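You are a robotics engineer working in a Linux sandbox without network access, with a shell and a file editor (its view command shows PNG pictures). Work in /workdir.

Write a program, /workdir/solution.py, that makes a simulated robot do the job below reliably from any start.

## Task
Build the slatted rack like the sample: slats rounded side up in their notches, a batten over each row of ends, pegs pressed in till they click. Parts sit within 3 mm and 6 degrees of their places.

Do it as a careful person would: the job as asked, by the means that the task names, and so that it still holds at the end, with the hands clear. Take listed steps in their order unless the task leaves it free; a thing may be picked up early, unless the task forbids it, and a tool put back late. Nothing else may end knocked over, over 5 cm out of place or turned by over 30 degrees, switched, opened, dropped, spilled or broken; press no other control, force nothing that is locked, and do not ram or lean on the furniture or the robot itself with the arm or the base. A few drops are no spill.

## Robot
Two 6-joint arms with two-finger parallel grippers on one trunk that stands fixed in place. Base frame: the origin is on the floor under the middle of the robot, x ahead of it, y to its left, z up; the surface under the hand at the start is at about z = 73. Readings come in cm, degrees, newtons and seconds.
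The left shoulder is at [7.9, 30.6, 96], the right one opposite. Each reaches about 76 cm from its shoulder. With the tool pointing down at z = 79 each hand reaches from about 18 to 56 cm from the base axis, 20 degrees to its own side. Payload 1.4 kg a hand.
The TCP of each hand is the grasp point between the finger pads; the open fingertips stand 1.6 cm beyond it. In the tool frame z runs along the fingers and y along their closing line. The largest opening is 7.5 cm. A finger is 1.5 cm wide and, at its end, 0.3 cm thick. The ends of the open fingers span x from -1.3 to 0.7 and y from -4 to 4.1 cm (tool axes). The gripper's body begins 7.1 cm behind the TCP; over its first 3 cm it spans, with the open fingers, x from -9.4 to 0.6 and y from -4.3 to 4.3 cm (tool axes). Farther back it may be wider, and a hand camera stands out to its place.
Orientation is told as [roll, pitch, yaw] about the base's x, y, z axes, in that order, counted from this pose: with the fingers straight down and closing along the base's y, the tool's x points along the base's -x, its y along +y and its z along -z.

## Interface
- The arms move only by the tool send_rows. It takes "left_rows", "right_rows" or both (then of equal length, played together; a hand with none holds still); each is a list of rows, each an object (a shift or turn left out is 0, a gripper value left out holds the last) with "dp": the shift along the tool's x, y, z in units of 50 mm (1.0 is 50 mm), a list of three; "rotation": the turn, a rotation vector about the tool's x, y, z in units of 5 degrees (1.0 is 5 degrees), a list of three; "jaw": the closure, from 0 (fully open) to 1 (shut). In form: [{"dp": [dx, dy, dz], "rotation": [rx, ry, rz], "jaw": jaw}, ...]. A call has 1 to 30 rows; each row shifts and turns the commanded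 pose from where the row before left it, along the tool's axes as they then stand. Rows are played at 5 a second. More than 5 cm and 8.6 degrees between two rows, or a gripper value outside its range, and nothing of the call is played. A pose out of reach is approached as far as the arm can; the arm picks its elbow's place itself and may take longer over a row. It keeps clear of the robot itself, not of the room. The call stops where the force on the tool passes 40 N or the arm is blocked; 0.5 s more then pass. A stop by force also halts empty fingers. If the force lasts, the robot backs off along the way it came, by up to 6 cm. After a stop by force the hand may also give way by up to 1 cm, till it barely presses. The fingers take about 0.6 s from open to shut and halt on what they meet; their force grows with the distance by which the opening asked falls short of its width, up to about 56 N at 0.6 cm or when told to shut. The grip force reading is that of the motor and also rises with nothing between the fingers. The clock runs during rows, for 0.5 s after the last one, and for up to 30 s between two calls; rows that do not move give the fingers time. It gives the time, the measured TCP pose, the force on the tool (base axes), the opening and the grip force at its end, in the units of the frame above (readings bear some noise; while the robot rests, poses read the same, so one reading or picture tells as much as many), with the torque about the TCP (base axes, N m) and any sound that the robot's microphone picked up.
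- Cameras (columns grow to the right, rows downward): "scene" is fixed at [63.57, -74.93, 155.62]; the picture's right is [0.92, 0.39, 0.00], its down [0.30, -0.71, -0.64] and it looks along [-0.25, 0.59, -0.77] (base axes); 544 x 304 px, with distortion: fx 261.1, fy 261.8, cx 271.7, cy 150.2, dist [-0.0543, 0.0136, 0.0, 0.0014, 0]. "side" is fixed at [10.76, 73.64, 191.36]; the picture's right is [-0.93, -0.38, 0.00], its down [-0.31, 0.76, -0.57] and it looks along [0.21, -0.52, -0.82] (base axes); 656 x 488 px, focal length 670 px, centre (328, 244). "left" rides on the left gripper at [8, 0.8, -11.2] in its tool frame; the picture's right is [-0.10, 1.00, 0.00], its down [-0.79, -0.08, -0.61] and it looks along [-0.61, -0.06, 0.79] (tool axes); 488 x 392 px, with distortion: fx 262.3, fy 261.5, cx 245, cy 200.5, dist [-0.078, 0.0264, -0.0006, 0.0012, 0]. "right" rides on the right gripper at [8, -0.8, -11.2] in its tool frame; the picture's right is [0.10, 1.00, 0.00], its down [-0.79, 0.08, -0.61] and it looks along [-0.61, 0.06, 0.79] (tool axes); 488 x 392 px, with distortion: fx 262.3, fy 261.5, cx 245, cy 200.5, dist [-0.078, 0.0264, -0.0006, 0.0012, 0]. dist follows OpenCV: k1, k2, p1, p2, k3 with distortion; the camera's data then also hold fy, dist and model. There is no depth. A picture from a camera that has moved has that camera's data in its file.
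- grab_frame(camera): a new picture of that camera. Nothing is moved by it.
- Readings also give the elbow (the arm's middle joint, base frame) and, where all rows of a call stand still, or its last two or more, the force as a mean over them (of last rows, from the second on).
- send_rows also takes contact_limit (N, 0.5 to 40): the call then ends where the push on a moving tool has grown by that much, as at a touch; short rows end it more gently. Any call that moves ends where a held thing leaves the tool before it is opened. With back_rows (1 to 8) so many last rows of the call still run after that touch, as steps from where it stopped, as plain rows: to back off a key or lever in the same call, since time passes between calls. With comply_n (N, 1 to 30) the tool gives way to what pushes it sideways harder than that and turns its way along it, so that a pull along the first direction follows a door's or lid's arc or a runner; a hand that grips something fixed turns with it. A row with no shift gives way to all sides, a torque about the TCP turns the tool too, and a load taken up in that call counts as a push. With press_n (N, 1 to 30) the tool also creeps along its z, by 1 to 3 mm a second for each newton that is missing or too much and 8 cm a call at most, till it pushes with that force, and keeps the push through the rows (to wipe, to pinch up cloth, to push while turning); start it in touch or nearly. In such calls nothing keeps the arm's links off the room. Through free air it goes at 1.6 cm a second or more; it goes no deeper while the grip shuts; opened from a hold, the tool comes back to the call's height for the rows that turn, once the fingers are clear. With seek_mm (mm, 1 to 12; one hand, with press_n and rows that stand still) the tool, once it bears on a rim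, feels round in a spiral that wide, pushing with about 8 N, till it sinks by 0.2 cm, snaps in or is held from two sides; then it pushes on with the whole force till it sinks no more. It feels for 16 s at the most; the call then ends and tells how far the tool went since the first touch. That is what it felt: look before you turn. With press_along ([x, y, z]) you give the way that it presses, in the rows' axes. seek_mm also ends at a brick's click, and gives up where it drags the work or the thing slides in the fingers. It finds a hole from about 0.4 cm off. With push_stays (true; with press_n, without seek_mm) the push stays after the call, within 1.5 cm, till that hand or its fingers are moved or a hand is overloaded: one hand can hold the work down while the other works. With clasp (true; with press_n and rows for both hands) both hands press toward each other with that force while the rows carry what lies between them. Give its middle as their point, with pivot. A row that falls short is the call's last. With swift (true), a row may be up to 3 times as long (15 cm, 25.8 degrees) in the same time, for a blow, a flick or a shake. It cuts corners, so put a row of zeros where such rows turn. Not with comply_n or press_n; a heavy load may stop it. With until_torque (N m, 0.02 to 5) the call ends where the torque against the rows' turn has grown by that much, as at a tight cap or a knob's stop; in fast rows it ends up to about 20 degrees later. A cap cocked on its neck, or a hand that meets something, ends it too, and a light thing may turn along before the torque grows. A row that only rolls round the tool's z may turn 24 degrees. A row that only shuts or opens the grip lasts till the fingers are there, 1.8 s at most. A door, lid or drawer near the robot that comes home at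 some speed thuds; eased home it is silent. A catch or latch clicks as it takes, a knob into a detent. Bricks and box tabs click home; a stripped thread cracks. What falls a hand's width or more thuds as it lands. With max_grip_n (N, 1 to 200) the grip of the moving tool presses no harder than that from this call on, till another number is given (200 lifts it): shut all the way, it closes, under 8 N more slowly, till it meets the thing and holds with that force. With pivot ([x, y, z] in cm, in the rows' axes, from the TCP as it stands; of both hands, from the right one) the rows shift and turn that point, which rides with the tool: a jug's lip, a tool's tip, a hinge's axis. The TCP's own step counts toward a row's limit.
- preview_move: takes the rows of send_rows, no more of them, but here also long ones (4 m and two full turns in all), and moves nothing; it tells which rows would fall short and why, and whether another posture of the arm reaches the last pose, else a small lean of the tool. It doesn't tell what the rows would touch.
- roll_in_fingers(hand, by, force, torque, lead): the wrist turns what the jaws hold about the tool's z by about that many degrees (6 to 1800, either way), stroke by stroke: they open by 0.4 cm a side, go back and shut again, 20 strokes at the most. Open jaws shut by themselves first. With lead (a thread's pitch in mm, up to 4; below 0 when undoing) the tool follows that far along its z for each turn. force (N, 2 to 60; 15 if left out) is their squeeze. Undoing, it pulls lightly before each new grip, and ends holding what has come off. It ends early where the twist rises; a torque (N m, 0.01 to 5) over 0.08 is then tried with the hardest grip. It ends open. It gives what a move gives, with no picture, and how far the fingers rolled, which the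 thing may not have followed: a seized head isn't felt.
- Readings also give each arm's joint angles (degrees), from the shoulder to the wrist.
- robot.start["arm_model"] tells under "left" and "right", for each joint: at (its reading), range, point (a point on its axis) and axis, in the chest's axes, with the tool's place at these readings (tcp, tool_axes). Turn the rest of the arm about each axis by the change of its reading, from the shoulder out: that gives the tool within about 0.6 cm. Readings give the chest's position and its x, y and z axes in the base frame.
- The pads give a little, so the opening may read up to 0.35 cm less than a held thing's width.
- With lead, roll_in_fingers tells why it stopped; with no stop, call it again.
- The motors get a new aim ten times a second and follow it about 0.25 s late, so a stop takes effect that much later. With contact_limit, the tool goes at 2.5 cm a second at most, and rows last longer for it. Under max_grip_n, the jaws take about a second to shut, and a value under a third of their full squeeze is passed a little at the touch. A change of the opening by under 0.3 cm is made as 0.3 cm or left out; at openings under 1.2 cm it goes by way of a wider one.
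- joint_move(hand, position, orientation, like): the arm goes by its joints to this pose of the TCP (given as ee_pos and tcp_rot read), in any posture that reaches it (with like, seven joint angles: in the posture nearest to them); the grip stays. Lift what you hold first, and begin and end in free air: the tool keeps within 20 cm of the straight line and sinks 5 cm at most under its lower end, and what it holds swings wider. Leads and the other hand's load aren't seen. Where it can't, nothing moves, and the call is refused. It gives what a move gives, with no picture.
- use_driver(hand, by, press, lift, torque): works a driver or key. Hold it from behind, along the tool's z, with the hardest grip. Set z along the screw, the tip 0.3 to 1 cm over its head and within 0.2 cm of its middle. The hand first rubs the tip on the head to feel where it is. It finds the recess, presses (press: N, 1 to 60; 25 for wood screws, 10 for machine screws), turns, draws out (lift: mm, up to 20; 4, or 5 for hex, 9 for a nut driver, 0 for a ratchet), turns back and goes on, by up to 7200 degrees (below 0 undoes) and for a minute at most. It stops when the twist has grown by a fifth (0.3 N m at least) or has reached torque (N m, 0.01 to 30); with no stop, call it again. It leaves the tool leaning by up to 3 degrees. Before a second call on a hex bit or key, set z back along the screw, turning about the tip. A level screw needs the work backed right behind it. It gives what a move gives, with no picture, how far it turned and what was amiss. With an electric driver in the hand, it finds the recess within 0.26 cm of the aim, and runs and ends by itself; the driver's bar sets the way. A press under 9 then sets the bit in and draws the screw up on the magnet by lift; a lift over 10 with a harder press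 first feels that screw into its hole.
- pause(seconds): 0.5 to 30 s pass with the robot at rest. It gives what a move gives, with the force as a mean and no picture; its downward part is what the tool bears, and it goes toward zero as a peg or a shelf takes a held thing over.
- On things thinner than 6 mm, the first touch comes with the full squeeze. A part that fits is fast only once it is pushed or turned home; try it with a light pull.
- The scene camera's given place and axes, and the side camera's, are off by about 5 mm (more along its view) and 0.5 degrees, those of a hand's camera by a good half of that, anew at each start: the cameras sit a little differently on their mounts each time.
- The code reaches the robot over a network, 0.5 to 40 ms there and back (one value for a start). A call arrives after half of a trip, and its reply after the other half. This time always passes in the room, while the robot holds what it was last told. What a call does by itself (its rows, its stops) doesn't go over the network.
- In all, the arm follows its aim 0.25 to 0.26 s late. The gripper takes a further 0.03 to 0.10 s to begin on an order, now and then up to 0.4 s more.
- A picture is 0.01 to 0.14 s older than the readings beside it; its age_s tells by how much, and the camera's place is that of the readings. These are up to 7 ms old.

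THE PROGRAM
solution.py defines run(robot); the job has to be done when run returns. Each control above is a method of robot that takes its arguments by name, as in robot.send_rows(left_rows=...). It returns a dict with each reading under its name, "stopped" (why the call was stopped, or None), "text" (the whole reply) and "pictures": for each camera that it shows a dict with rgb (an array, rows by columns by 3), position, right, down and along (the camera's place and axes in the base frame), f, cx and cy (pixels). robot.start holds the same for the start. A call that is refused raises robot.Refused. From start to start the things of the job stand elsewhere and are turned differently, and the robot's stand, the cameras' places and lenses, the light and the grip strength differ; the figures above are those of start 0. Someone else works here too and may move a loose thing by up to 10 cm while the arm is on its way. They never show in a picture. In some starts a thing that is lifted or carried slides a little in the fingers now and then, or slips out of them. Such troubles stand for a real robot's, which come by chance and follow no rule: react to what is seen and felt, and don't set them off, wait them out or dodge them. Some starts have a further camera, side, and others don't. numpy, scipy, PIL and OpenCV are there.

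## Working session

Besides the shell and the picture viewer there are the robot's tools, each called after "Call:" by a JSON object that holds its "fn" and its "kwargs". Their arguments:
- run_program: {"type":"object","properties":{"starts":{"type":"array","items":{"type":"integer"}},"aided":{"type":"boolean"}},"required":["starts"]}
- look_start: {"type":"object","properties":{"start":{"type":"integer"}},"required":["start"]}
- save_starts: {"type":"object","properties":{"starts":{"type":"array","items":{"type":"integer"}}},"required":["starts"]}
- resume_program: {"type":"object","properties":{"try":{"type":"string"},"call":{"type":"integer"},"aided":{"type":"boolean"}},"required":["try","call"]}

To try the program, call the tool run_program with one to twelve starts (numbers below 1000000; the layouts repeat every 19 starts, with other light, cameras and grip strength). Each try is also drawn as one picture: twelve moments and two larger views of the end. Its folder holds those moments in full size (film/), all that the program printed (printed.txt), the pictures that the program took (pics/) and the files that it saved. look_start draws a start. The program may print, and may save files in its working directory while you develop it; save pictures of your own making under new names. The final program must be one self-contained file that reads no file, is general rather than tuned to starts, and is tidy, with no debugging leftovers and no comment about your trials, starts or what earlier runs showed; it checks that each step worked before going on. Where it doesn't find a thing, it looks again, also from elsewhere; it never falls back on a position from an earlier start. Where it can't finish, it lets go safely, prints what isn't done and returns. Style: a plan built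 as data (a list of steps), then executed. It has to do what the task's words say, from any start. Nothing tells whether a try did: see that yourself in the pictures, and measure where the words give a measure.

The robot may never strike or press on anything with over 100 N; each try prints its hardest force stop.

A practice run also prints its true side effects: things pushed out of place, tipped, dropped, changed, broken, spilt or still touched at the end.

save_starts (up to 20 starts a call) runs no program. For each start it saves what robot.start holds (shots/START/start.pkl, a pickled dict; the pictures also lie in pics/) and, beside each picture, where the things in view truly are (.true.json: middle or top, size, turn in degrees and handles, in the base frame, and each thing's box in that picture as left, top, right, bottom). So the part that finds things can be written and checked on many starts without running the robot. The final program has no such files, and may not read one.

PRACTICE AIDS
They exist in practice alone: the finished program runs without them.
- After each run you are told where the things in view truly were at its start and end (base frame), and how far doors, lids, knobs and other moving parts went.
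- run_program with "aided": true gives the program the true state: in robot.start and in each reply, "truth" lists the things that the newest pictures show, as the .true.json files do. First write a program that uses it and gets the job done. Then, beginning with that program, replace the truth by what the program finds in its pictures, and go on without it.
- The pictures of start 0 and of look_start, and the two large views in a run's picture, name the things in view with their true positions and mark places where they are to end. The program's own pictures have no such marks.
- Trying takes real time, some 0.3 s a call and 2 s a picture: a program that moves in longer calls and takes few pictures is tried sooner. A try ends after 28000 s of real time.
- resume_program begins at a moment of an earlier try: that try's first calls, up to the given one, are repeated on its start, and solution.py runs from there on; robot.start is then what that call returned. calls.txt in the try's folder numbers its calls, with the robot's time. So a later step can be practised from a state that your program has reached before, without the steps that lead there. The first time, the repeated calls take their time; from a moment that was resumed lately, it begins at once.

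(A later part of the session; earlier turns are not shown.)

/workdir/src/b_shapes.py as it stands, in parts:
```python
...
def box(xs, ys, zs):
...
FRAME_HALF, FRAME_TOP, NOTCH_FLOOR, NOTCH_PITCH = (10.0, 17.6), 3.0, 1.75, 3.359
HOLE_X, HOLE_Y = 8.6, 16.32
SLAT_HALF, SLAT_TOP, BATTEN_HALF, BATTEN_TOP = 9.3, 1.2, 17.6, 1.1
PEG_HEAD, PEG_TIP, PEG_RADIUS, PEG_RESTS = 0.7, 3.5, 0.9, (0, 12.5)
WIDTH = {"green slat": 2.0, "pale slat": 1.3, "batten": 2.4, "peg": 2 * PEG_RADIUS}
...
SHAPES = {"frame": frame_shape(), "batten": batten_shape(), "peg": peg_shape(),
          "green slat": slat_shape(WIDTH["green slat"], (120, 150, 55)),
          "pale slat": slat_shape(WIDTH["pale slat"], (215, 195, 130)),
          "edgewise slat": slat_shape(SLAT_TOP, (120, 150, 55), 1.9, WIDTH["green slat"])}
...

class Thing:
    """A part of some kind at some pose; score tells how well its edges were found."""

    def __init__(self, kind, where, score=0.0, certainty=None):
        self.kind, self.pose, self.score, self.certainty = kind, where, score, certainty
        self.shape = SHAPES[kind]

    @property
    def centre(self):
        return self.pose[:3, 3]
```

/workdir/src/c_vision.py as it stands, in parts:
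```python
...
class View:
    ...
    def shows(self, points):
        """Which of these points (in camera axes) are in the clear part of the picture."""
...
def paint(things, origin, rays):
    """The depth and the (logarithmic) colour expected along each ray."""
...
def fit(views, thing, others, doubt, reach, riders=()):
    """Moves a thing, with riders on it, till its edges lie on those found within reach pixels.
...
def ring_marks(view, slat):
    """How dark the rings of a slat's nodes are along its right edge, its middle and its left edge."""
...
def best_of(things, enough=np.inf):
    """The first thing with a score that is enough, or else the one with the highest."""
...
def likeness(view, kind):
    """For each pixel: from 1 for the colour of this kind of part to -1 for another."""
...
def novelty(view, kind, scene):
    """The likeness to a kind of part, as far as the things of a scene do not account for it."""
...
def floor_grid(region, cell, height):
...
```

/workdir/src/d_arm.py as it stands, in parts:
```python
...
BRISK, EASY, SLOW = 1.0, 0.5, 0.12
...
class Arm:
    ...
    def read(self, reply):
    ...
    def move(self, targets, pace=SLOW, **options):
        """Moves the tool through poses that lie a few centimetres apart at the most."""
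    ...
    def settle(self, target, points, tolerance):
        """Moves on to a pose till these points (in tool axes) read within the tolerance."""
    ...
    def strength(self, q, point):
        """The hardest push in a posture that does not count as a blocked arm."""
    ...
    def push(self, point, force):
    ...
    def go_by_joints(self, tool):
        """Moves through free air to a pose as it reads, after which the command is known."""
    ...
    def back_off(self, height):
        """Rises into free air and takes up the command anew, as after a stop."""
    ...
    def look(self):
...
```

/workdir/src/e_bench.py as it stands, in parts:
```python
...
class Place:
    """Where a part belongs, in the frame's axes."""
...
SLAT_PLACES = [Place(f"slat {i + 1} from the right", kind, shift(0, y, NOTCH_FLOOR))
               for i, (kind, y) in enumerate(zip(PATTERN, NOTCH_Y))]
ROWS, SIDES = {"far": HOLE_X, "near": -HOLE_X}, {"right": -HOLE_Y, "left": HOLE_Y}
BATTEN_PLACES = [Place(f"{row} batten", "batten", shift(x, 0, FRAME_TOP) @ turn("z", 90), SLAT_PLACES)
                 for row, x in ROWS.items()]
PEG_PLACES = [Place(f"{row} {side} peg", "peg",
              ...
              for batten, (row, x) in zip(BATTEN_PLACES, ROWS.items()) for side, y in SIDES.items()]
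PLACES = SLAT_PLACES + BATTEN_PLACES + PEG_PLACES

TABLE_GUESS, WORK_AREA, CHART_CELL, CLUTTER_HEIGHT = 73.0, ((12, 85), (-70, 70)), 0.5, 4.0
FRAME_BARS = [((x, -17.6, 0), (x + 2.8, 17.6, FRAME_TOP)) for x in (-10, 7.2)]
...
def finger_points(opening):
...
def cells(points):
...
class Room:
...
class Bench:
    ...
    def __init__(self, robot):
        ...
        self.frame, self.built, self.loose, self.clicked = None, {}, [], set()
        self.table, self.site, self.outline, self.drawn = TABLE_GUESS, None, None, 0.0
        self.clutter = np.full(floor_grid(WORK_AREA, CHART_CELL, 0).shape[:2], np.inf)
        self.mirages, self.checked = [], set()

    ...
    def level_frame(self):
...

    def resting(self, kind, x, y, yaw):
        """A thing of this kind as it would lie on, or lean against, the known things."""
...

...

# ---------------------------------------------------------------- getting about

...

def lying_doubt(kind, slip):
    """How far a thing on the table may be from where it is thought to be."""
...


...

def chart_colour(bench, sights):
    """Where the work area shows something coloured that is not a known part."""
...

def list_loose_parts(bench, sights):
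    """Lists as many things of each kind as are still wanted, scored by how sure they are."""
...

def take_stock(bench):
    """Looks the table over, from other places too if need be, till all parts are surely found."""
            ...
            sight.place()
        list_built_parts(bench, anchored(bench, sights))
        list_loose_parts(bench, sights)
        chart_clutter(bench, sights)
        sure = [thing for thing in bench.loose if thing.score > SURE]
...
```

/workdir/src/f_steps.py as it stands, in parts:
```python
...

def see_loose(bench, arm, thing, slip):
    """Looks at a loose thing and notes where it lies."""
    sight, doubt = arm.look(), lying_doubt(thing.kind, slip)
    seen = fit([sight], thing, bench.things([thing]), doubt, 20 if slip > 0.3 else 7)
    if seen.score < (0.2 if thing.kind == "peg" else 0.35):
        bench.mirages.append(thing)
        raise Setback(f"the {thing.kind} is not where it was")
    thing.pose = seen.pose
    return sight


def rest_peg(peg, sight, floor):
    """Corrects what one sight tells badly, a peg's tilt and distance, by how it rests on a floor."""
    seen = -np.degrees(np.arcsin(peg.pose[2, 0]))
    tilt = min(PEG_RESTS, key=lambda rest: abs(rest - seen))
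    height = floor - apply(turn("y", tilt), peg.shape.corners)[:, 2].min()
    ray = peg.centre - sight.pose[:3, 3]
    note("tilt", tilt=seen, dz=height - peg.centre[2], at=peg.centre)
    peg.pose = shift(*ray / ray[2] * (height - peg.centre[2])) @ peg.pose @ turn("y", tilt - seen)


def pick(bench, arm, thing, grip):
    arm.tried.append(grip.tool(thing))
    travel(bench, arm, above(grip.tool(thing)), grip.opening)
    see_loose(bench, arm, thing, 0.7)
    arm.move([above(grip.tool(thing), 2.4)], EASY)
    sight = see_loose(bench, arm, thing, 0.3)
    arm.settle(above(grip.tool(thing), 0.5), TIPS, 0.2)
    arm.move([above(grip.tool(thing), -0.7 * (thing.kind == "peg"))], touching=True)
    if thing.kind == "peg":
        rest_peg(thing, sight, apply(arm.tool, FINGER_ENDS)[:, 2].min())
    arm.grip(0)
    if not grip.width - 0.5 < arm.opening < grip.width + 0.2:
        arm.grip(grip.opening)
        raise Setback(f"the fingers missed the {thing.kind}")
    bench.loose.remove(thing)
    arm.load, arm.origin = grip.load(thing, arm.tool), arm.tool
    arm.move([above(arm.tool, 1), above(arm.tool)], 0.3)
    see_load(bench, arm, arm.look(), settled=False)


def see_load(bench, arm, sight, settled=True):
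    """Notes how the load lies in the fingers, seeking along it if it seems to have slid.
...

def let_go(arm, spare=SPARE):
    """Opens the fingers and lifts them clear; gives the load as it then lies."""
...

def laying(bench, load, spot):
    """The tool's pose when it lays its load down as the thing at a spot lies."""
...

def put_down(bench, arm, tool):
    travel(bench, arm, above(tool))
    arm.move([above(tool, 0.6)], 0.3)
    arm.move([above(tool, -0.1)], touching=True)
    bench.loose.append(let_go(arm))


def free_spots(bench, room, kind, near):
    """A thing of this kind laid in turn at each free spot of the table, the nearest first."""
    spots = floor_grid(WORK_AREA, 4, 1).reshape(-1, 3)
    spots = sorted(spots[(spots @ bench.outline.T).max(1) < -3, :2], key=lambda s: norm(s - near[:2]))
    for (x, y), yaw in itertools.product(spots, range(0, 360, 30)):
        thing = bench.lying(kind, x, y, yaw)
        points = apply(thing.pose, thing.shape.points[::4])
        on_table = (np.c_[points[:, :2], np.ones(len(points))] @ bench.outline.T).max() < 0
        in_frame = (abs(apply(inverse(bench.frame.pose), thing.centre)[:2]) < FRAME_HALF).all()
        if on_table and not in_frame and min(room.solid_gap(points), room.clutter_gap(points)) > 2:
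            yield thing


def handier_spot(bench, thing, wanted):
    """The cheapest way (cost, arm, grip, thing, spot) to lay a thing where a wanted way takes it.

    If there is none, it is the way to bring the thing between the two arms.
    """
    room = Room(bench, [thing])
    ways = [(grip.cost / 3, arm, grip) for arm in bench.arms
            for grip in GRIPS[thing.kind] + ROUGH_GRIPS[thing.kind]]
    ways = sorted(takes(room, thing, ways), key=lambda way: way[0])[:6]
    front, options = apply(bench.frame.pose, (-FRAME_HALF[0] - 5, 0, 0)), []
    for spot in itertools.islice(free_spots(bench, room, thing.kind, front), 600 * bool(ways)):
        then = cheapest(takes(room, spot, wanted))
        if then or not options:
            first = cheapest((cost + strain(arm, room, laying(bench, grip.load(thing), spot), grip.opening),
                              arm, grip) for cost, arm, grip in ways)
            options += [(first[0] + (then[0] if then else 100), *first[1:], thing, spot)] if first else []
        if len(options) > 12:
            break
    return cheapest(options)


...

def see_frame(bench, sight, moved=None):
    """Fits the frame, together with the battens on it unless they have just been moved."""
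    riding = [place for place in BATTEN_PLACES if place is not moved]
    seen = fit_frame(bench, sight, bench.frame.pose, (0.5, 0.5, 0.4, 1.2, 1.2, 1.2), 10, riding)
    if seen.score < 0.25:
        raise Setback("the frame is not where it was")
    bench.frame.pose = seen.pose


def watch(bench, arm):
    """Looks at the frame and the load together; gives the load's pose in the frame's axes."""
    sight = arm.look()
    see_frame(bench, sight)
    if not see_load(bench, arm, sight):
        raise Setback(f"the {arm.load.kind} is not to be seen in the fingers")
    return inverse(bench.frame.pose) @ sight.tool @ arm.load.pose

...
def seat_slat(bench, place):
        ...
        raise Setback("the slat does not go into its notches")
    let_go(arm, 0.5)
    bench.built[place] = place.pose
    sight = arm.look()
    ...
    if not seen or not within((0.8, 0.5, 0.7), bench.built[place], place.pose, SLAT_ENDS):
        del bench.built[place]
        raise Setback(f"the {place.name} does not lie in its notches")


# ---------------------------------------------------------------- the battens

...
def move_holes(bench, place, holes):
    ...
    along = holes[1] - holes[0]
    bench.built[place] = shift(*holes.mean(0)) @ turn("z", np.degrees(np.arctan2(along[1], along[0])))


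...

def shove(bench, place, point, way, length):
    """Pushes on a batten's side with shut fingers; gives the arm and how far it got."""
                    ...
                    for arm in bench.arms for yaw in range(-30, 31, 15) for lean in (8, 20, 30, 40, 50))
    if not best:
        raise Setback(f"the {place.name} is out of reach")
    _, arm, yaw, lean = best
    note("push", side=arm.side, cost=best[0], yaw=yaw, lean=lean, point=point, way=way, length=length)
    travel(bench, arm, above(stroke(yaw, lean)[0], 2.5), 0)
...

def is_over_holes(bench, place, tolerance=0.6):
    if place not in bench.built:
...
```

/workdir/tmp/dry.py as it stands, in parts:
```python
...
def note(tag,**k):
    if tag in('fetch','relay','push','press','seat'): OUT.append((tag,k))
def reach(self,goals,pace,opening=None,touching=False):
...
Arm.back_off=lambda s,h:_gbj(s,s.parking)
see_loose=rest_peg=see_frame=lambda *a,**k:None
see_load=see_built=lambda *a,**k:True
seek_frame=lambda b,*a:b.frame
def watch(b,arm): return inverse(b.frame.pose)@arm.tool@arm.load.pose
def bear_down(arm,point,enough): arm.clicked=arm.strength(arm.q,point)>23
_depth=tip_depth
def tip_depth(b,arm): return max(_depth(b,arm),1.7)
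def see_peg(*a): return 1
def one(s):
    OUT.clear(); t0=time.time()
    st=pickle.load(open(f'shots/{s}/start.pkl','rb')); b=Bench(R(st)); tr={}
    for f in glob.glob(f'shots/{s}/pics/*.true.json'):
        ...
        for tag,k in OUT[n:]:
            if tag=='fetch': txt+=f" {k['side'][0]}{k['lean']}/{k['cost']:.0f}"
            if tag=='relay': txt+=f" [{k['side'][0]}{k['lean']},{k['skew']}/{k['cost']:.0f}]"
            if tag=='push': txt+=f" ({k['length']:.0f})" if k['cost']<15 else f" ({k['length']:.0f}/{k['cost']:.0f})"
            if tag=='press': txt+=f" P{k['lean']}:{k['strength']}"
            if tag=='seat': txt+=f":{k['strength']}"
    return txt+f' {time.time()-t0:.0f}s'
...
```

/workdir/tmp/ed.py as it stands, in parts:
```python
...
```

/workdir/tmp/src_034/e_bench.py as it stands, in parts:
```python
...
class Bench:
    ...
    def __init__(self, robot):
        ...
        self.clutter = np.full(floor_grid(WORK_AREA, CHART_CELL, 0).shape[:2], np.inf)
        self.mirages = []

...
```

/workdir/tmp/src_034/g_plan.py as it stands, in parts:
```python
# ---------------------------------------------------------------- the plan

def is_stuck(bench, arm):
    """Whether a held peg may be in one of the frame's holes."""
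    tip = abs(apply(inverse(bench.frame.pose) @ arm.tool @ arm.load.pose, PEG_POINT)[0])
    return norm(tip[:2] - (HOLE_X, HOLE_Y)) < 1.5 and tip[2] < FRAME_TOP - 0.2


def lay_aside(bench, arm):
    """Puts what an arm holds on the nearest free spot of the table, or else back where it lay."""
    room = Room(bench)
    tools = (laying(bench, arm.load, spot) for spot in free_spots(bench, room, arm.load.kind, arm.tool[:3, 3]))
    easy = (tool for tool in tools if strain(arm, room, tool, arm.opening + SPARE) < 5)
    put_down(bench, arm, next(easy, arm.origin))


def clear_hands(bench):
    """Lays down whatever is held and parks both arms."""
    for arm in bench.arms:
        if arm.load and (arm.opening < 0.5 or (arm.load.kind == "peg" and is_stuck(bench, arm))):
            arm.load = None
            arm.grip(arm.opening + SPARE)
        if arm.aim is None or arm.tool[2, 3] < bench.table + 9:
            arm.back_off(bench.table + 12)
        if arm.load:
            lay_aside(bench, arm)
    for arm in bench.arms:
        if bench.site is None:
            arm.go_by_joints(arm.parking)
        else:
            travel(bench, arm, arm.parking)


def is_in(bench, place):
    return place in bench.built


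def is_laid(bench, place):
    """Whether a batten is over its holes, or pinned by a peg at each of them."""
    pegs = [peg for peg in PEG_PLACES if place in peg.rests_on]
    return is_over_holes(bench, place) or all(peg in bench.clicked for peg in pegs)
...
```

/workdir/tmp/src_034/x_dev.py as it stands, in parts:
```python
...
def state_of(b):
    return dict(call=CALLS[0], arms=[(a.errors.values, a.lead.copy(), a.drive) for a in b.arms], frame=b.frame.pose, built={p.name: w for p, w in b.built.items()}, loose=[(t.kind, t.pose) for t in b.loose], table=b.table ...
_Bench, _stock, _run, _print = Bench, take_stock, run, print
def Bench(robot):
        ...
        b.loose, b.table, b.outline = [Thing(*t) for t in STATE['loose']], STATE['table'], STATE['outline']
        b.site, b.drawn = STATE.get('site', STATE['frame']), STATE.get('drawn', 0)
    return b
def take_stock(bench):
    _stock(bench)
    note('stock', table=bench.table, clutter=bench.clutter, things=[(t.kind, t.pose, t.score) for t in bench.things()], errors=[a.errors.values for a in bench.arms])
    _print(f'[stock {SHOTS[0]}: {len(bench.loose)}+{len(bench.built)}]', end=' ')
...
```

```bash
cd /workdir && cat > tmp/e.py <<'E'
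exec(open('/workdir/tmp/ed.py').read())
between('b_shapes','class Thing:',None,'''class Thing:
    """A part of some kind at some pose; score tells how well its edges were found.

    A loose part is astray if it lies on or in the frame, or on another part.
    """

    def __init__(self, kind, where, score=0.0, astray=False):
        self.kind, self.pose, self.score, self.astray = kind, where, score, astray
        self.shape, self.certainty = SHAPES[kind], None

    @property
    def centre(self):
        return self.pose[:3, 3]
''')
edit('e_bench',('self.mirages, self.checked = [], set()','self.mirages = []'))
between('e_bench','    def resting(','# ---------------------------------------------------------------- getting about','''    def resting(self, kind, x, y, yaw, without=()):
        """A thing of this kind as it would lie on, or lean against, the known things."""
        (low, high), eye = SHAPES[kind].bounds[0], np.array([x, y, self.table + 1000])
        under = box(np.linspace(low[0], high[0], 40) * 0.97, (low[1] / 2, high[1] / 2), [-1000])
        tops = 1000 * (1 - paint(self.things(without), eye, apply(turn("z", yaw), under))[0])
        slopes = np.linspace(-0.3, 0.3, 61) * (kind != "peg")
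        lifts = (tops.clip(0) - slopes[:, None] * under[:, 0]).max(1)
        best = (lifts + 0.5 * abs(slopes)).argmin()
        tilt = turn("y", -np.degrees(np.arctan(slopes[best])))
        where = shift(z=lifts[best]) @ self.lying(kind, x, y, yaw).pose @ tilt
        return Thing(kind, where, astray=lifts[best] > 0.3 or self.is_in_frame(where[:3, 3]))

    def is_in_frame(self, point):
        return (abs(apply(inverse(self.frame.pose), point)[:2]) < FRAME_HALF).all()


''')
between('e_bench','def lying_doubt(','def chart_colour(','''def lying_doubt(thing, slip):
    """How far a loose thing may be from where it is thought to be."""
    height, roll, tilt = (0.5, 5, 2) if thing.astray else (0.3, 0.7, 0.7)
    return slip, slip, height, roll, 6 if thing.kind == "peg" else tilt, 10 * slip


def likely_poses(bench, place):
    """The poses in which a part that was built in may be found, the likeliest first."""
    poses = [bench.built[place]]
    if place.kind == "peg":
        return poses + [shift(z=height) @ place.pose for height in (0, 0.6, 1.2, 1.7)]
    if place.kind == "batten":
        poses.append(place.pose)
        for angle, sign, end in itertools.product(np.arange(3.5, 22, 3.5), (1, -1), SIDES.values()):
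            poses.append(place.pose @ shift(end) @ turn("z", sign * angle) @ shift(-end))
    return poses


def see_built(bench, sights, place, doubt, reach, least=0.3):
    """Notes how a part lies at its place; tells whether it was seen there."""
    others = bench.things([place]) + held_things(sights[0])
    guesses = (Thing(place.kind, bench.frame.pose @ where) for where in likely_poses(bench, place))
    seen = best_of((best_fit(sights, guess, others, doubt, reach) for guess in guesses), 0.65)
    note("built", name=place.name, score=seen.score)
    if seen.score > least:
        bench.built[place] = inverse(bench.frame.pose) @ seen.pose
    return seen.score > least


CHECKS = {"batten": ((0.4, 0.4, 0.03, 0.1, 0.1, 1.5), 10), "peg": ((0.2, 0.1, 0.1, 1, 1, 1), 7)}
SLAT_CHECK = (0.1, 0.07, 0.1, 1, 0.3, 0.2), 4


def check_built_parts(bench, sights):
    """Looks at the parts that were built in, and strikes off those that are free and gone."""
    for place in [place for place in PLACES if place in bench.built and place not in bench.clicked]:
        held = any(place in other.rests_on for other in bench.built)
        if not see_built(bench, sights, place, *CHECKS.get(place.kind, SLAT_CHECK)) and not held:
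            del bench.built[place]


''')
between('e_bench','def list_loose_parts(','def take_stock(','''def loose_guesses(bench, sights, kind, most):
    """Where things of a kind seem to lie: on the table and, once work has begun, on the frame."""
    known, maps = bench.things(), [likeness(sight, kind) for sight in sights]
    for *where, likelihood in spot(sights, maps, kind, known, bench.table + 0.8, WORK_AREA, most):
        yield bench.lying(kind, *where), likelihood
    if bench.outline is not None:
        maps = [novelty(sight, kind, known) for sight in sights]
        region = bench.frame.centre[:2, None] + ((-30, 25), (-38, 38))
        for height in bench.table + np.array([2.2, 3.7, 5]):
            for *where, likelihood in spot(sights, maps, kind, [], height, region, most):
                guess = bench.resting(kind, *where)
                if guess.astray and abs(guess.centre[2] + 0.6 - height) < 1.1:
                    yield guess, likelihood


def list_loose_parts(bench, sights):
    """Lists as many things of each kind as are still wanted, scored by how sure they are."""
    crowded = cv2.blur(chart_colour(bench, sights).astype(np.float32), (15, 15))
    for kind in ("batten", "green slat", "pale slat", "peg"):
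        wanted, found = sum(p.kind == kind and p not in bench.built for p in PLACES), []
        for guess, likelihood in loose_guesses(bench, sights, kind, 2 * wanted + 1) if wanted else ():
            behind, aside, _ = apply(inverse(bench.site), guess.centre)
            if crowded[cells(guess.centre[None])] > 0.8 or (behind > 11.5 and abs(aside) < 21):
                continue
            seen = best_fit(sights, guess, bench.things(), lying_doubt(guess, 1), 7)
            note("spotted", kind=kind, at=guess.centre, likelihood=likelihood, score=seen.score)
            misled = sum(is_same(old, seen, 2) for old in bench.mirages)
            found.append(Thing(kind, seen.pose, likelihood * (0.5 + seen.score) * 0.75 ** misled,
                               guess.astray))
        for thing in sorted(found, key=lambda thing: -thing.score):
            if wanted and thing.score > 0.4 and not any(is_same(thing, t, 1.2) for t in bench.loose):
                bench.loose.append(thing)
                wanted -= 1


def is_same(one, other, tolerance):
    apart = apply(inverse(one.pose), other.centre) / (1 if one.kind == "peg" else 3, 1, 1)
    return one.kind == other.kind and norm(apart) < tolerance


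def mark_strays(bench):
    """Marks the loose parts that overlap others; a batten squarely on the slats counts as laid."""
    for thing in sorted(bench.loose, key=lambda thing: -thing.centre[0]):
        resting = bench.resting(thing.kind, *thing.centre[:2], heading(thing.pose), [thing])
        if resting.astray and not thing.astray:
            thing.pose, thing.astray = resting.pose, True
        holes = apply(inverse(bench.frame.pose) @ thing.pose, BATTEN_HOLES)
        free = [place for place in BATTEN_PLACES if place not in bench.built]
        if thing.kind == "batten" and all(place in bench.built for place in SLAT_PLACES):
            if (abs(abs(holes) - (0, HOLE_Y, FRAME_TOP)) < (10.5, 2, 0.6)).all():
                bench.loose.remove(thing)
                move_holes(bench, free[0], holes[holes[:, 1].argsort()])


''')
edit('e_bench',('''        list_built_parts(bench, anchored(bench, sights))
        list_loose_parts(bench, sights)
''','''        check_built_parts(bench, anchored(bench, sights))
        list_loose_parts(bench, sights)
        mark_strays(bench)
'''),('''PLACES = SLAT_PLACES + BATTEN_PLACES + PEG_PLACES
''','''PLACES = SLAT_PLACES + BATTEN_PLACES + PEG_PLACES
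RACK = Place("rack", "frame", np.eye(4))
'''))

# ---------------- steps
between('f_steps','def see_loose(','def see_load(','''def see_loose(bench, arm, thing, slip):
    """Looks at a loose thing and notes where it lies; gives the sight and what it shows."""
    sight, others = arm.look(), bench.things([thing])
    poses = [thing.pose @ shift(slide) for slide in ((0, 1.2, -1.2) if slip > 0.3 else [0])]
    poses += [bench.lying(thing.kind, *thing.centre[:2], heading(thing.pose)).pose] * thing.astray
    kinds = [thing.kind] + ["edgewise slat"] * (thing.kind == "green slat")
    doubt, reach = lying_doubt(thing, slip), 20 if slip > 0.3 else 7
    seen = best_of((fit([sight], Thing(kind, where), others, doubt, reach)
                    for kind in kinds for where in poses), 0.7)
    if seen.score < (0.2 if thing.kind == "peg" else 0.35):
        bench.mirages.append(thing)
        raise Setback(f"the {thing.kind} is not where it was")
    thing.pose = seen.pose
    return sight, seen


def slat_roll(looks):
    """By how many degrees a slat is rolled off its flat side: only its rounded one has rings."""
    right, middle, left = np.max([ring_marks(*look) for look in looks], axis=0)
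    note("rings", marks=np.array([right, middle, left]))
    if middle > 0.09:
        return 0
    return 180 if max(left, right) < 0.09 else 90 if right > left else -90


def look_from_aside(bench, arm, peg, grip):
    """A sight of a peg from across its axis, if the arm gets there."""
    def vantage(yaw, lean):
        return hand_pose(peg.centre + (0, 0, 5.5), heading(peg.pose) + yaw, lean)

    room, grip_yaw = Room(bench), np.radians(grip.yaw)
    best = cheapest((strain(arm, room, vantage(yaw, lean), grip.opening) + abs(lean - 25) / 8
                     + 6 * abs(np.cos(np.radians(yaw))) - np.cos(np.radians(yaw) - grip_yaw), yaw, lean)
                    for yaw in (50, 70, 90, 110, 130, -50, -70, -90, -110, -130) for lean in (10, 25))
    if best:
        travel(bench, arm, vantage(*best[1:]), grip.opening)
        return [arm.look()]
    return []


def tilt_of(peg):
    return -np.degrees(np.arcsin(peg.pose[2, 0]))


def peg_rest(bench, peg, asides):
    """The tilt at which a peg rests, on its head alone or on its tip too, as seen from aside."""
    guesses = (Thing("peg", peg.pose @ turn("y", rest - tilt_of(peg))) for rest in PEG_RESTS)
    fits = [fit(asides, guess, bench.things([peg]), (0.4, 0.4, 0.4, 0.7, 6, 0.7), 10)
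            for guess in guesses if asides]
    seen = best_of([Thing("peg", peg.pose, 0.3), *fits])
    note("rest", top=tilt_of(peg), aside=[(round(tilt_of(f), 1), round(f.score, 2)) for f in fits], at=peg.centre)
    return min(PEG_RESTS, key=lambda rest: abs(rest - tilt_of(seen)))


def rest_peg(peg, tilt, sight, floor):
    """Corrects what one sight tells badly, a peg's tilt and distance, by how it rests on a floor."""
    height = floor - apply(turn("y", tilt), peg.shape.corners)[:, 2].min()
    ray = peg.centre - sight.pose[:3, 3]
    lifted = shift(*ray / ray[2] * (height - peg.centre[2])) @ peg.pose
    peg.pose = lifted @ turn("y", tilt - tilt_of(peg))


def pick(bench, arm, thing, grip):
    """Takes a loose thing. A slat that is found off its flat side is rolled over instead."""
    is_peg = thing.kind == "peg"
    arm.tried.append(grip.tool(thing))
    asides = look_from_aside(bench, arm, thing, grip) if is_peg else []
    travel(bench, arm, above(grip.tool(thing)), grip.opening)
    looks = [see_loose(bench, arm, thing, 0.7)]
    arm.move([above(grip.tool(thing), 2.4)], EASY)
    looks.append(see_loose(bench, arm, thing, 0.3))
    roll = slat_roll(looks) if thing.kind in SLAT_KINDS else 0
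    arm.settle(above(grip.tool(thing), 0.5), TIPS, 0.2)
    arm.move([above(grip.tool(thing), -0.7 if is_peg else -0.4 * thing.astray)], touching=True)
    if is_peg and not thing.astray:
        floor = apply(arm.tool, FINGER_ENDS)[:, 2].min()
        rest_peg(thing, peg_rest(bench, thing, asides), looks[1][0], floor)
    arm.grip(0)
    if not -0.5 < arm.opening - (SLAT_TOP if abs(roll) == 90 else grip.width) < 0.2:
        arm.grip(grip.opening)
        raise Setback(f"the fingers missed the {thing.kind}")
    bench.loose.remove(thing)
    arm.load, arm.origin = grip.load(thing, arm.tool), arm.tool
    arm.move([above(arm.tool, 1), above(arm.tool)], 0.3, touching=thing.astray)
    if roll:
        roll_over(bench, arm, roll)
        raise Setback(f"a {thing.kind} lay off its flat side")
    see_load(bench, arm, arm.look(), settled=False)


''')
between('f_steps','def let_go(','def laying(','''def open_up(arm, spare=SPARE):
    arm.load = None
    arm.grip(arm.opening + 0.1 + spare)


def lift_off(arm):
    arm.move([above(arm.tool, 1.8), above(arm.tool)], 0.3, touching=True)


''')
between('f_steps','def put_down(','def handier_spot(','''def put_down(bench, arm, tool):
    """Lays the load on the table, and lets go of it even if it meets the table early."""
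    travel(bench, arm, above(tool))
    try:
        arm.move([above(tool, 0.6)], 0.3, touching=True)
        arm.move([above(tool, -0.1)], touching=True)
        bench.loose.append(Thing(arm.load.kind, arm.tool @ arm.load.pose, 1.0))
    finally:
        open_up(arm)
    lift_off(arm)


def free_spots(bench, room, kind, near):
    """A thing of this kind laid in turn at each free spot of the table, the nearest first."""
    spots = floor_grid(WORK_AREA, 4, 1).reshape(-1, 3)
    spots = spots[(spots @ bench.outline.T).max(1) < -3, :2]
    spots = spots[norm(spots - near[:2], axis=1).argsort()]
    for (x, y), yaw in itertools.product(spots, range(0, 360, 30)):
        thing = bench.lying(kind, x, y, yaw)
        points = apply(thing.pose, thing.shape.points[::4])
        on_table = (np.c_[points[:, :2], np.ones(len(points))] @ bench.outline.T).max() < 0
        if on_table and not bench.is_in_frame(thing.centre):
            if min(room.solid_gap(points), room.clutter_gap(points)) > 2:
                yield thing


def lay_aside(bench, arm):
    """Puts what an arm holds on the nearest free spot of the table, or else back where it lay."""
    room = Room(bench)
    spots = free_spots(bench, room, arm.load.kind, arm.tool[:3, 3])
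    tools = (laying(bench, arm.load, spot) for spot in spots)
    easy = (tool for tool in tools if strain(arm, room, tool, arm.opening + SPARE) < 5)
    put_down(bench, arm, next(easy, arm.origin))


def roll_over(bench, arm, roll):
    """Lets a slat go just over the table, with the hand rolled so that it tips toward its flat side."""
    def tools():
        for spot in free_spots(bench, room, arm.load.kind, arm.tool[:3, 3]):
            for angle in (80, -80) if roll == 180 else [-np.sign(roll) * 55]:
                tool = spot.pose @ turn("x", angle) @ inverse(arm.load.pose)
                tool = above(tool, bench.table - min(apply(tool, held)[:, 2].min(),
                                                     apply(tool, HAND_BODY)[:, 2].min() - 1))
                if max(strain(arm, room, tool @ shift(z=-back), opening) for back in (0, 3)) < 6:
                    yield tool

    room, opening = Room(bench), arm.opening + SPARE
    held = np.vstack([apply(arm.load.pose, arm.load.shape.corners), finger_points(opening)])
    tool = next(tools(), None)
    if tool is None:
        raise Setback(f"there is no room to roll the {arm.load.kind} over")
    travel(bench, arm, above(tool))
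    arm.move([above(tool, 0.6)], 0.3, touching=True)
    arm.move([tool], touching=True)
    open_up(arm)
    arm.move([tool @ shift(z=-3)], 0.3, touching=True)
    lift_off(arm)


def any_ways(bench, room, thing):
    """The ways (cost, arm, grip) to take a thing only to lay it elsewhere, the cheapest first."""
    ways = [(grip.cost / 3, arm, grip) for arm in bench.arms
            for grip in GRIPS[thing.kind] + ROUGH_GRIPS[thing.kind]]
    return sorted(takes(room, thing, ways), key=lambda way: way[0])


def put_right(bench, _):
    """Takes the topmost of the parts that are astray and lays it on the table."""
    thing = max((thing for thing in bench.loose if thing.astray), key=lambda t: t.centre[2])
    for _, arm, grip in any_ways(bench, Room(bench, [thing]), thing):
        note("stray", kind=thing.kind, at=thing.centre, yaw=grip.yaw, lean=grip.lean)
        pick(bench, arm, thing, grip)
        return lay_aside(bench, arm)
    bench.mirages.append(thing)
    raise Setback(f"a {thing.kind} lies where the fingers cannot take it")


''')
edit('f_steps',('''    ways = [(grip.cost / 3, arm, grip) for arm in bench.arms
            for grip in GRIPS[thing.kind] + ROUGH_GRIPS[thing.kind]]
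    ways = sorted(takes(room, thing, ways), key=lambda way: way[0])[:6]
''','''    ways = any_ways(bench, room, thing)[:6]
'''))
between('f_steps','def see_frame(','def watch(','''def see_frame(bench, sight, moved=None):
    """Fits the frame, together with the battens on it unless they have just been moved."""
    def shifted(x, y):
        seen = fit_frame(bench, sight, bench.frame.pose @ shift(x, y),
                         (0.5, 0.5, 0.4, 1.2, 1.2, 1.2), 10, riding)
        seen.score *= 0.75 if x or y else 1
        return seen

    riding = [place for place in BATTEN_PLACES if place is not moved]
    seen = best_of(itertools.starmap(shifted, ((0, 0), (1, 0), (-1, 0), (0, 1), (0, -1))), 0.42)
    if seen.score < 0.25:
        raise Setback("the frame is not where it was")
    bench.frame.pose = seen.pose


''')
between('f_steps','    let_go(arm, 0.5)\n','# ---------------------------------------------------------------- the battens','''    open_up(arm, 0.5)
    lift_off(arm)
    sight = arm.look()
    see_frame(bench, sight)
    bench.built[place] = place.pose
    if not see_built(bench, [sight], place, *SLAT_CHECK, least=0.5):
        del bench.built[place]
        raise Setback(f"the {place.name} does not lie in its notches")


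''')
edit('f_steps',('''    bench.built[place] = shift(*holes.mean(0)) @ turn("z", np.degrees(np.arctan2(along[1], along[0])))
''','''    yaw = np.degrees(np.arctan2(along[1], along[0]))
    bench.built[place] = shift(*holes.mean(0)[:2], FRAME_TOP) @ turn("z", yaw)
'''))
between('f_steps','def shove(','    if not best:\n        raise Setback(f"the {place.name} is out of reach")\n    _, arm, yaw, lean = best\n    note("push"','''def shove(bench, place, point, way, length, carried=()):
    """Pushes on a batten's side with shut fingers; gives the arm and how far it got."""
    def stroke(yaw, lean):
        touch = touching_pose(point, way, yaw, lean)
        return [bench.frame.pose @ shift(*way * distance) @ touch for distance in (-0.7, length)]

    def cost(arm, yaw, lean):
        strains = (strain(arm, room, tool, 0) for room, tool in zip(rooms, stroke(yaw, lean)))
        return sum(strains) + (abs(yaw) + lean) / 20

    rooms = Room(bench, [place]), Room(bench, [place, *carried])
    best = cheapest((cost(*way), *way) for way in
                    itertools.product(bench.arms, range(-30, 31, 15), (8, 20, 30, 40, 50)))
''')
between('f_steps','def is_over_holes(',None,'''def is_over_holes(bench, place, tolerance=1.2):
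    """Whether a batten lies so near its place that a peg's tip can draw it there."""
    if place not in bench.built:
        return False
    return abs(batten_holes(bench, place) - apply(place.pose, BATTEN_HOLES)).max() < tolerance


def lay_batten(bench, place):
    """Lays a batten across the frame as near to its place as the hand reaches; pushes it home."""
    arm = bench.arms[0]
    if place not in bench.built:
        shorts = np.arange(0, 13, 1.5) if place.pose[0, 3] > 0 else [0]
        seats = [(short / 2, shift(-short, 0, 0.1) @ place.pose @ turn("z", flip))
                 for short in shorts for flip in (0, 180)]
        arm, seat = fetch(bench, "batten", seats)
        travel(bench, arm, holding_at(bench, arm, above(seat, 2.5)))
        steer(bench, arm, above(seat, 0.4), BATTEN_HOLES, (0.2, 0.2, 0.4))
        arm.move([holding_at(bench, arm, above(seat, -0.2))], touching=True)
        bench.built[place] = above(seat, -0.1)
        open_up(arm)
        lift_off(arm)
    survey_batten(bench, arm, place, 0.4)
    for pushes in range(20):
        if is_over_holes(bench, place, 0.35 if pushes < 10 else 0.6):
            return
        push_batten(bench, place)
    raise Setback(f"the {place.name} does not come over its holes")


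# ---------------------------------------------------------------- the pegs

PEG_POINT, DECK = np.array([(PEG_TIP, 0, 0)]), FRAME_TOP + BATTEN_TOP
HOME = PEG_TIP - PEG_HEAD                       # the depth of a peg's tip once it has clicked
GENTLE, FIRM, GIVE = (2, 5, 9), (12, 15, 18, 21, 24, 27, 30, 33), 0.033         # N, N, cm per N
FEELING = [(0, 0), (0.22, 0), (-0.22, 0), (0, 0.2), (0, -0.2), (0.44, 0), (-0.44, 0), (0, 0),
           (0.22, 0.22), (-0.22, -0.22), (0.22, -0.22), (-0.22, 0.22)]          # ahead, aside
HEAD_GRIPS = [Grip(WIDTH["peg"], 0, yaw, lean, -0.4, abs(lean - 10) / 5 + abs(yaw) / 60)
              for yaw in range(-45, 46, 15) for lean in (4, 10, 16, 22, 28, 35)]


def tip_of(bench, arm):
    """Where the tip of a held peg is, in the frame's axes."""
    return apply(inverse(bench.frame.pose) @ arm.tool @ arm.load.pose, PEG_POINT)[0]


def bear_down(bench, arm, force):
    """Pushes a held peg down; gives how far its tip then is below the top of the battens."""
    arm.push(apply(arm.load.pose, PEG_POINT)[0], force)
    note("tip", force=force, at=np.r_[abs(tip_of(bench, arm)[:2]) - (HOLE_X, HOLE_Y), tip_of(bench, arm)[2] - DECK])
    return DECK - tip_of(bench, arm)[2] - GIVE * force


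def sinks_in(bench, arm):
    """Whether a held peg enters the frame under a gentle push; if not, the push is eased off."""
    depths = [bear_down(bench, arm, force) for force in GENTLE]
    if depths[-1] > np.clip(depths[0], BATTEN_TOP - 0.2, BATTEN_TOP + 0.2) + 0.3:
        return True
    bear_down(bench, arm, 0)
    if depths[-1] < BATTEN_TOP / 2:
        raise Setback("the peg has left the batten's hole")
    return False


def leave_peg(bench, arm):
    """Lets go of a peg that stands in the frame, and notes how deep it is."""
    tip = tip_of(bench, arm)
    place = min(PEG_PLACES, key=lambda place: norm(place.pose[:2, 3] - tip[:2]))
    bench.built[place] = above(place.pose, 0 if arm.clicked else tip[2] - DECK + HOME)
    bench.clicked |= {place} if arm.clicked else set()
    open_up(arm)


def drive_home(bench, arm):
    """Pushes a peg that has entered the frame harder and harder till it clicks, and leaves it."""
    most = arm.strength(arm.q, apply(arm.load.pose, PEG_POINT)[0])
    for force in np.minimum(FIRM, most):
        bear_down(bench, arm, force)
        if arm.clicked or force == most:
            break
    for share in (0.5, 0):
        bear_down(bench, arm, share * force)
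    note("home", clicked=arm.clicked, most=most, force=force)
    leave_peg(bench, arm)
    lift_off(arm)


def set_peg(bench, place):
    """Leads a peg's tip into the batten's hole, feels for the frame's hole and pushes it in."""
    def peg(spot, depth):
        return pose(seat[:3, :3], (*spot, DECK + PEG_TIP - depth))

    def dip(spot, start, end):
        tool = holding_at(bench, arm, peg(spot, start))
        arm.move([tool], touching=True)
        arm.settle(tool, apply(arm.load.pose, PEG_POINT), (0.12, 0.12, 0.3))
        arm.move([above(tool, start - end)], touching=True)

    def finds_hole(error):
        hole = batten_holes(bench, batten)[end, :2]
        travel(bench, arm, holding_at(bench, arm, peg(hole, -2.5)))
        steer(bench, arm, peg(hole + error, -0.6), PEG_POINT, (0.15, 0.15, 0.25))
        dip(hole + error, -0.6, 0.95)
        note("dip", at=tip_of(bench, arm) - (*hole, DECK))
        if tip_of(bench, arm)[2] < DECK - 0.45:
            return True
        arm.move([above(arm.tool, 1), above(arm.tool, 2.5)], touching=True)
        survey_batten(bench, arm, batten, 0.5)
        return False

    (batten,), socket, end = place.rests_on, place.pose[:2, 3], int(place.pose[1, 3] > 0)
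    survey_batten(bench, bench.arms[end], batten, 0.4)
    if not is_over_holes(bench, batten):
        return
    seats = [(0, above(place.pose, 0.25) @ turn("x", angle)) for angle in range(0, 360, 15)]
    arm, seat = fetch(bench, "peg", seats)
    ahead = (seat @ inverse(arm.load.pose))[:2, 2]
    axes = np.array([ahead, (-ahead[1], ahead[0])]) / norm(ahead)
    arm.clicked = False
    error = next(filter(finds_hole, np.outer((0, 0.3, -0.3, 0), axes[0])), None)
    if error is None:
        raise Setback("the peg does not go into the batten's hole")
    holes = batten_holes(bench, batten)
    holes[end, :2] = socket
    move_holes(bench, batten, holes)
    for offset in FEELING @ axes:
        dip(socket + 0.7 * error + offset, 0.7, 1.4)
        if sinks_in(bench, arm):
            return drive_home(bench, arm)
    arm.move([above(arm.tool, 1.5), above(arm.tool, 3)], touching=True)
    raise Setback("the peg does not go into the frame's hole")


def see_peg(bench, arm, place):
    """Looks at a peg in its hole; gives how far its head stands off the batten."""
    sight = arm.look()
    see_frame(bench, sight)
    see_built(bench, [sight], place, *CHECKS["peg"])
    note("peg", miss=bench.built[place][:3, 3] - place.pose[:3, 3])
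    return bench.built[place][2, 3] - place.pose[2, 3]


def press_peg(bench, place):
    """Takes a peg that has not clicked by its head from above, where a hand pushes hardest."""
    def head():
        return Thing("peg", bench.frame.pose @ shift(*bench.built[place][:3, 3]))

    ways = [(grip.cost, arm, grip) for arm in bench.arms for grip in HEAD_GRIPS]
    way = cheapest(takes(Room(bench, [place]), head(), ways))
    if not way:
        raise Setback(f"the {place.name} is out of reach")
    _, arm, grip = way
    note("press", side=arm.side, cost=way[0], yaw=grip.yaw, lean=grip.lean)
    arm.tried.append(grip.tool(head()))
    travel(bench, arm, above(grip.tool(head()), 3), grip.opening)
    see_peg(bench, arm, place)
    arm.move([above(grip.tool(head()), 1.2)], 0.3)
    arm.settle(grip.tool(head()), TIPS[:1], 0.15)
    arm.grip(0)
    if abs(arm.opening - grip.width) > 0.4:
        del bench.built[place]
        raise Setback(f"the {place.name} is not in its hole")
    arm.load = Thing("peg", inverse(arm.tool) @ bench.frame.pose @ bench.built[place])
    arm.clicked = False
    for force in GENTLE:
        bear_down(bench, arm, force)
    drive_home(bench, arm)
    if place not in bench.clicked and see_peg(bench, arm, place) > 0.25:
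        raise Setback(f"the {place.name} did not click")
    bench.clicked.add(place)


# ---------------------------------------------------------------- the frame

FIRM_REACH, LEEWAY = 56.0, 4.0       # of a hand that presses hard; of the frame on the table


def excess_reach(bench):
    """How far the pegs that have yet to click stand beyond where a hand presses hard."""
    heads = [apply(bench.frame.pose, p.pose[:3, 3]) for p in PEG_PLACES if p not in bench.clicked]
    reaches = [min(norm((head - arm.chain.points[0])[:2]) for arm in bench.arms) for head in heads]
    return max(reaches, default=0) - FIRM_REACH


def slide_rack(bench, distance):
    """Slides the rack away from the robot, or toward it, by the middle of the pinned near batten."""
    place, way = BATTEN_PLACES[1], np.array([np.sign(distance), 0, 0])
    point = bench.built[place][:3, 3] + (0, 0, BATTEN_TOP / 2) - way * WIDTH["batten"] / 2
    arm, length = shove(bench, place, point, way, abs(distance), [bench.frame, *bench.built])
    bench.frame.pose = bench.frame.pose @ shift(*way * length)
    survey_batten(bench, arm, place, 0.3, far_off=True)


def drawn_by(bench):
    """How much nearer to the robot than at first the frame stands."""
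    return -apply(inverse(bench.site), bench.frame.centre)[0]


def draw_rack_near(bench, _):
    slide_rack(bench, -excess_reach(bench) - 3)


def push_rack_back(bench, _):
    slide_rack(bench, drawn_by(bench) - 1)

''')
edit('e_bench',('self.table, self.site, self.outline, self.drawn = TABLE_GUESS, None, None, 0.0','self.table, self.site, self.outline = TABLE_GUESS, None, None'))
open('/workdir/src/g_plan.py','w').write('''
# ---------------------------------------------------------------- the plan

def is_stuck(bench, arm):
    """Whether a held peg is in one of the frame's holes."""
    tip = abs(tip_of(bench, arm))
    return norm(tip[:2] - (HOLE_X, HOLE_Y)) < 1.5 and tip[2] < FRAME_TOP - 0.45


def clear_hands(bench):
    """Lays down whatever is held and parks both arms."""
    for arm in bench.arms:
        if arm.load and arm.opening < 0.5:
            open_up(arm)
        if arm.load and arm.load.kind == "peg" and is_stuck(bench, arm):
            leave_peg(bench, arm)
        if not arm.load and 0.5 < arm.opening < 2.5 and arm.is_squeezing:
            open_up(arm)
        if arm.aim is None or arm.tool[2, 3] < bench.table + 9:
            arm.back_off(bench.table + 12)
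        if arm.load:
            lay_aside(bench, arm)
    for arm in bench.arms:
        if bench.site is None:
            arm.go_by_joints(arm.parking)
        else:
            travel(bench, arm, arm.parking)


def is_tidy(bench, _):
    return not any(thing.astray for thing in bench.loose)


def is_in(bench, place):
    return place in bench.built


def is_laid(bench, place):
    """Whether a batten is over its holes, or pinned by a peg at each of them."""
    pegs = [peg for peg in PEG_PLACES if place in peg.rests_on]
    return is_over_holes(bench, place) or all(peg in bench.built for peg in pegs)


def has_clicked(bench, place):
    return place in bench.clicked


def is_near(bench, _):
    return excess_reach(bench) < 0


def is_back(bench, _):
    return drawn_by(bench) < LEEWAY


def peg_steps(places):
    return [step for place in places
            for step in ((set_peg, place, is_in), (press_peg, place, has_clicked))]


# Each step is an action, the place that it works on, and the test of whether it is done.
PLAN = ([(put_right, RACK, is_tidy)]
        + [(seat_slat, place, is_in) for place in SLAT_PLACES]
        + [(lay_batten, place, is_laid) for place in BATTEN_PLACES]
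        + peg_steps(PEG_PLACES[2:])
        + [(draw_rack_near, RACK, is_near)]
        + peg_steps(PEG_PLACES[:2])
        + [(push_rack_back, RACK, is_back)])
PATIENCE = 7                         # rounds that may pass without getting further


def steps_left(bench):
    if bench.outline is None:
        return [step[:2] for step in PLAN]
    return [(action, place) for action, place, is_done in PLAN if not is_done(bench, place)]


def work_round(bench):
    """Takes stock and does the steps that are left; tells whether there were none."""
    clear_hands(bench)
    take_stock(bench)
    for count in range(2 * len(PLAN)):
        if not steps_left(bench):
            return count == 0
        action, place = steps_left(bench)[0]
        action(bench, place)
        bench.level_frame()
        for arm in bench.arms:
            arm.tried = []
    return False


def run(robot):
    """Works through the plan till a fresh look finds every step done."""
    bench, most, idle_rounds = Bench(robot), 0, 0
    while idle_rounds < PATIENCE:
        try:
            if work_round(bench):
                break
        except (Setback, robot.Refused) as setback:
            print("Setback:", setback)
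        done = len(bench.built) + len(bench.clicked)
        most, idle_rounds = max(most, done), 0 if done > most else idle_rounds + 1
    for _ in range(3):
        try:
            clear_hands(bench)
            break
        except (Setback, robot.Refused) as setback:
            print("Setback:", setback)
    undone = [f"{action.__name__} ({place.name})" for action, place in steps_left(bench)]
    print("Not done: " + ", ".join(undone) if undone else "The rack is built.")
''')
edit('g_plan',('''        if not arm.load and 0.5 < arm.opening < 2.5 and arm.is_squeezing:
            open_up(arm)
''',''))
edit('f_steps',('''        del bench.built[place]
        raise Setback(f"the {place.name} is not in its hole")''','''        del bench.built[place]
        arm.grip(grip.opening)
        raise Setback(f"the {place.name} is not in its hole")'''))
edit('x_dev',(", site=b.site, drawn=b.drawn)",", site=b.site)"),("b.site, b.drawn = STATE.get('site', STATE['frame']), STATE.get('drawn', 0)","b.site = STATE.get('site', STATE['frame'])"),
 ("(t.kind, t.pose, t.score) for t in bench.things()]","(t.kind, t.pose, t.score, t.astray) for t in bench.things()]"))
s=open('/workdir/tmp/dry.py').read()
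a=s.index('see_loose=rest_peg'); b=s.index('def one(s)')
s=s[:a]+'''rest_peg=see_frame=lambda *a,**k:None
see_loose=lambda *a:(None,None)
slat_roll=lambda *a:0
peg_rest=lambda *a:0
see_load=see_built=lambda *a,**k:True
seek_frame=lambda b,*a:b.frame
def watch(b,arm): return inverse(b.frame.pose)@arm.tool@arm.load.pose
def sinks_in(b,arm): return True
def bear_down(b,arm,force): arm.clicked|=force>24.5; return 2
def see_peg(*a): return 1
'''+s[b:]
s=s.replace("'press','seat'","'press','home'").replace("f\" P{k['lean']}:{k['strength']}\"","f\" P{k['lean']}\"").replace("if tag=='seat': txt+=f\":{k['strength']}\"","if tag=='home': txt+=f\":{k['most']}\"")
s=s.replace("if tag=='fetch': txt+=","if tag=='fetch' and place.kind=='peg': txt+=")
open('/workdir/tmp/dry.py','w').write(s)
E
python tmp/e.py && python tmp/mk.py && time OMP_NUM_THREADS=1 python tmp/dry.py 2>&1 | tail -22 | cut -c1-260
```

```text
0 (15): (3) (2) (0) r-30/1:22 P10:32 r-30/5:11 !!near left peg: the near left peg is not in its hole!! P10 [r10,0/2] r-39/3:18 !!near left peg: the near left peg is not in its hole!! P10 [r-10,0/3] r-39/1:25 (3) !!far right peg: no peg can be brought to its pl
1 (15): (9) (2) (2) (2) (2) r30/5:32 [r30,0/2] l-39/5:32 (11) r30/5:28 [r30,0/6] l-39/1:26 (10) 14s
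2 (15): (4) (2) (2) r-30/1:32 r-39/5:17 !!near left peg: the near left peg is not in its hole!! P10 [r-10,0/2] r-39/3:17 !!near left peg: the near left peg is not in its hole!! P10 [r38,0/7] l-39/1:32 !!far right peg: no peg can be brought to its place!! 15s
3 (15): (5) (2) (2) (1) r30/7:32 [r-10,0/2] r-39/5:17 !!near left peg: the near left peg is not in its hole!! P10 [r25,0/7] r-39/3:25 (5) r30/14:28 !!far left peg: no peg can be brought to its place!! !!far left peg: no peg can be brought to its place!! 18s
4 (15): (8) (2) (2) (2) (1) r30/5:31 [r10,0/2] r-39/5:25 (11) r30/5:28 r-30/21:11 !!far left peg: the far left peg is not in its hole!! P16 !!far left peg: no peg can be brought to its place!! !!far left peg: no peg can be brought to its place!! 15s
5 (15): (8) (2) (2) (2) (1) r30/5:32 [r-10,0/2] r-39/5:18 !!near left peg: the near left peg is not in its hole!! P10 [r-10,0/2] r-39/3:18 !!near left peg: the near left peg is not in its hole!! P10 r-39/11:18 !!near left peg: the near left peg is not in its h
6 (15): (8) (2) (2) (2) (1) [r-10,0/2] r-39/7:30 [r-10,0/2] r-39/5:18 !!near left peg: the near left peg is not in its hole!! P10 [r30,0/2] r-39/3:18 !!near left peg: the near left peg is not in its hole!! P10 [r10,0/2] r-39/1:18 !!near left peg: the near left
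7 (15): [l42,25/8] (4) (2) (2) r30/5:32 r-39/5:17 !!near left peg: the near left peg is not in its hole!! P10 [r30,0/2] l-39/3:32 (4) [r-10,0/3] r-30/2:25 !!far left peg: no peg can be brought to its place!! !!far left peg: no peg can be brought to its place!!
8 (15): (1) (1) r30/5:32 [r-10,0/4] r-30/5:11 P10:27 (3) [r10,0/2] r-39/3:28 [r-10,0/7] r-39/1:17 !!far left peg: the far left peg is not in its hole!! P16 !!far left peg: no peg can be brought to its place!! !!far left peg: no peg can be brought to its place!
9 (15): (5) (2) (2) (1) r30/5:32 [r-10,0/2] r-39/5:17 !!near left peg: the near left peg is not in its hole!! P10 [r-10,0/2] r-39/3:17 !!near left peg: the near left peg is not in its hole!! P10 [r25,0/11] r-39/1:17 !!near left peg: the near left peg is not in
10 (15): r30/5:32 [r-10,0/3] r-30/6:11 !!near left peg: the near left peg is not in its hole!! P10 [r-10,0/3] r-30/4:11 !!near left peg: the near left peg is not in its hole!! P10 [r10,0/10] l-30/2:16 P10:32 !!far right peg: no peg can be brought to its place!
11 (15): (8) (2) (2) (2) (1) r30/7:32 [r10,0/2] l-39/5:32 (8) [r-10,0/2] r-39/1:26 [r25,0/20] l30/5:27 (6) 20s
12 (15): [l42,25/22] (9) (2) (2) (2) (2) r30/7:32 l30/7:29 (8) r30/7:26 [r-10,0/2] r-30/1:11 P16:25 (7) 15s
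13 (15): (8) (2) (2) (2) (1) r-30/4:32 r-30/5:11 P10:29 (9) r30/5:28 r-39/3:19 P16:25 (8) 12s
14 (15): (4) (2) (2) r-39/1:31 r-30/5:11 !!near left peg: the near left peg is not in its hole!! P10 l30/6:26 (4) r30/5:26 !!far left peg: no peg can be brought to its place!! !!far left peg: no peg can be brought to its place!! 12s
15 (15): (8) (2) (2) (2) (1) r-39/3:32 r30/8:24 !!near left peg: the near left peg is not in its hole!! P10 r30/10:24 !!near left peg: the near left peg is not in its hole!! P10 [r-10,0/2] r-39/1:17 !!near left peg: the near left peg is not in its hole!! P10 1
16 (15): (1) (1) r-39/3:32 r-39/3:25 r-30/3:26 [r-10,0/3] r-30/2:11 !!far left peg: the far left peg is not in its hole!! P22 !!far left peg: no peg can be brought to its place!! !!far left peg: no peg can be brought to its place!! 13s
17 (15): r-39/7:32 [r-10,0/7] l-39/5:32 [r10,0/8] l-39/3:17 P16:25 [r10,0/10] l-39/1:31 15s
18 (15): (4) (2) (2) r-39/1:32 r-30/1:11 !!near left peg: the near left peg is not in its hole!! P10 r-39/1:17 !!near left peg: the near left peg is not in its hole!! P10 [l30,0/2] l-39/1:32 (5) !!far right peg: no peg can be brought to its place!! 13s
real	2m23.345s
user	4m41.579s
sys	0m1.546s
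```

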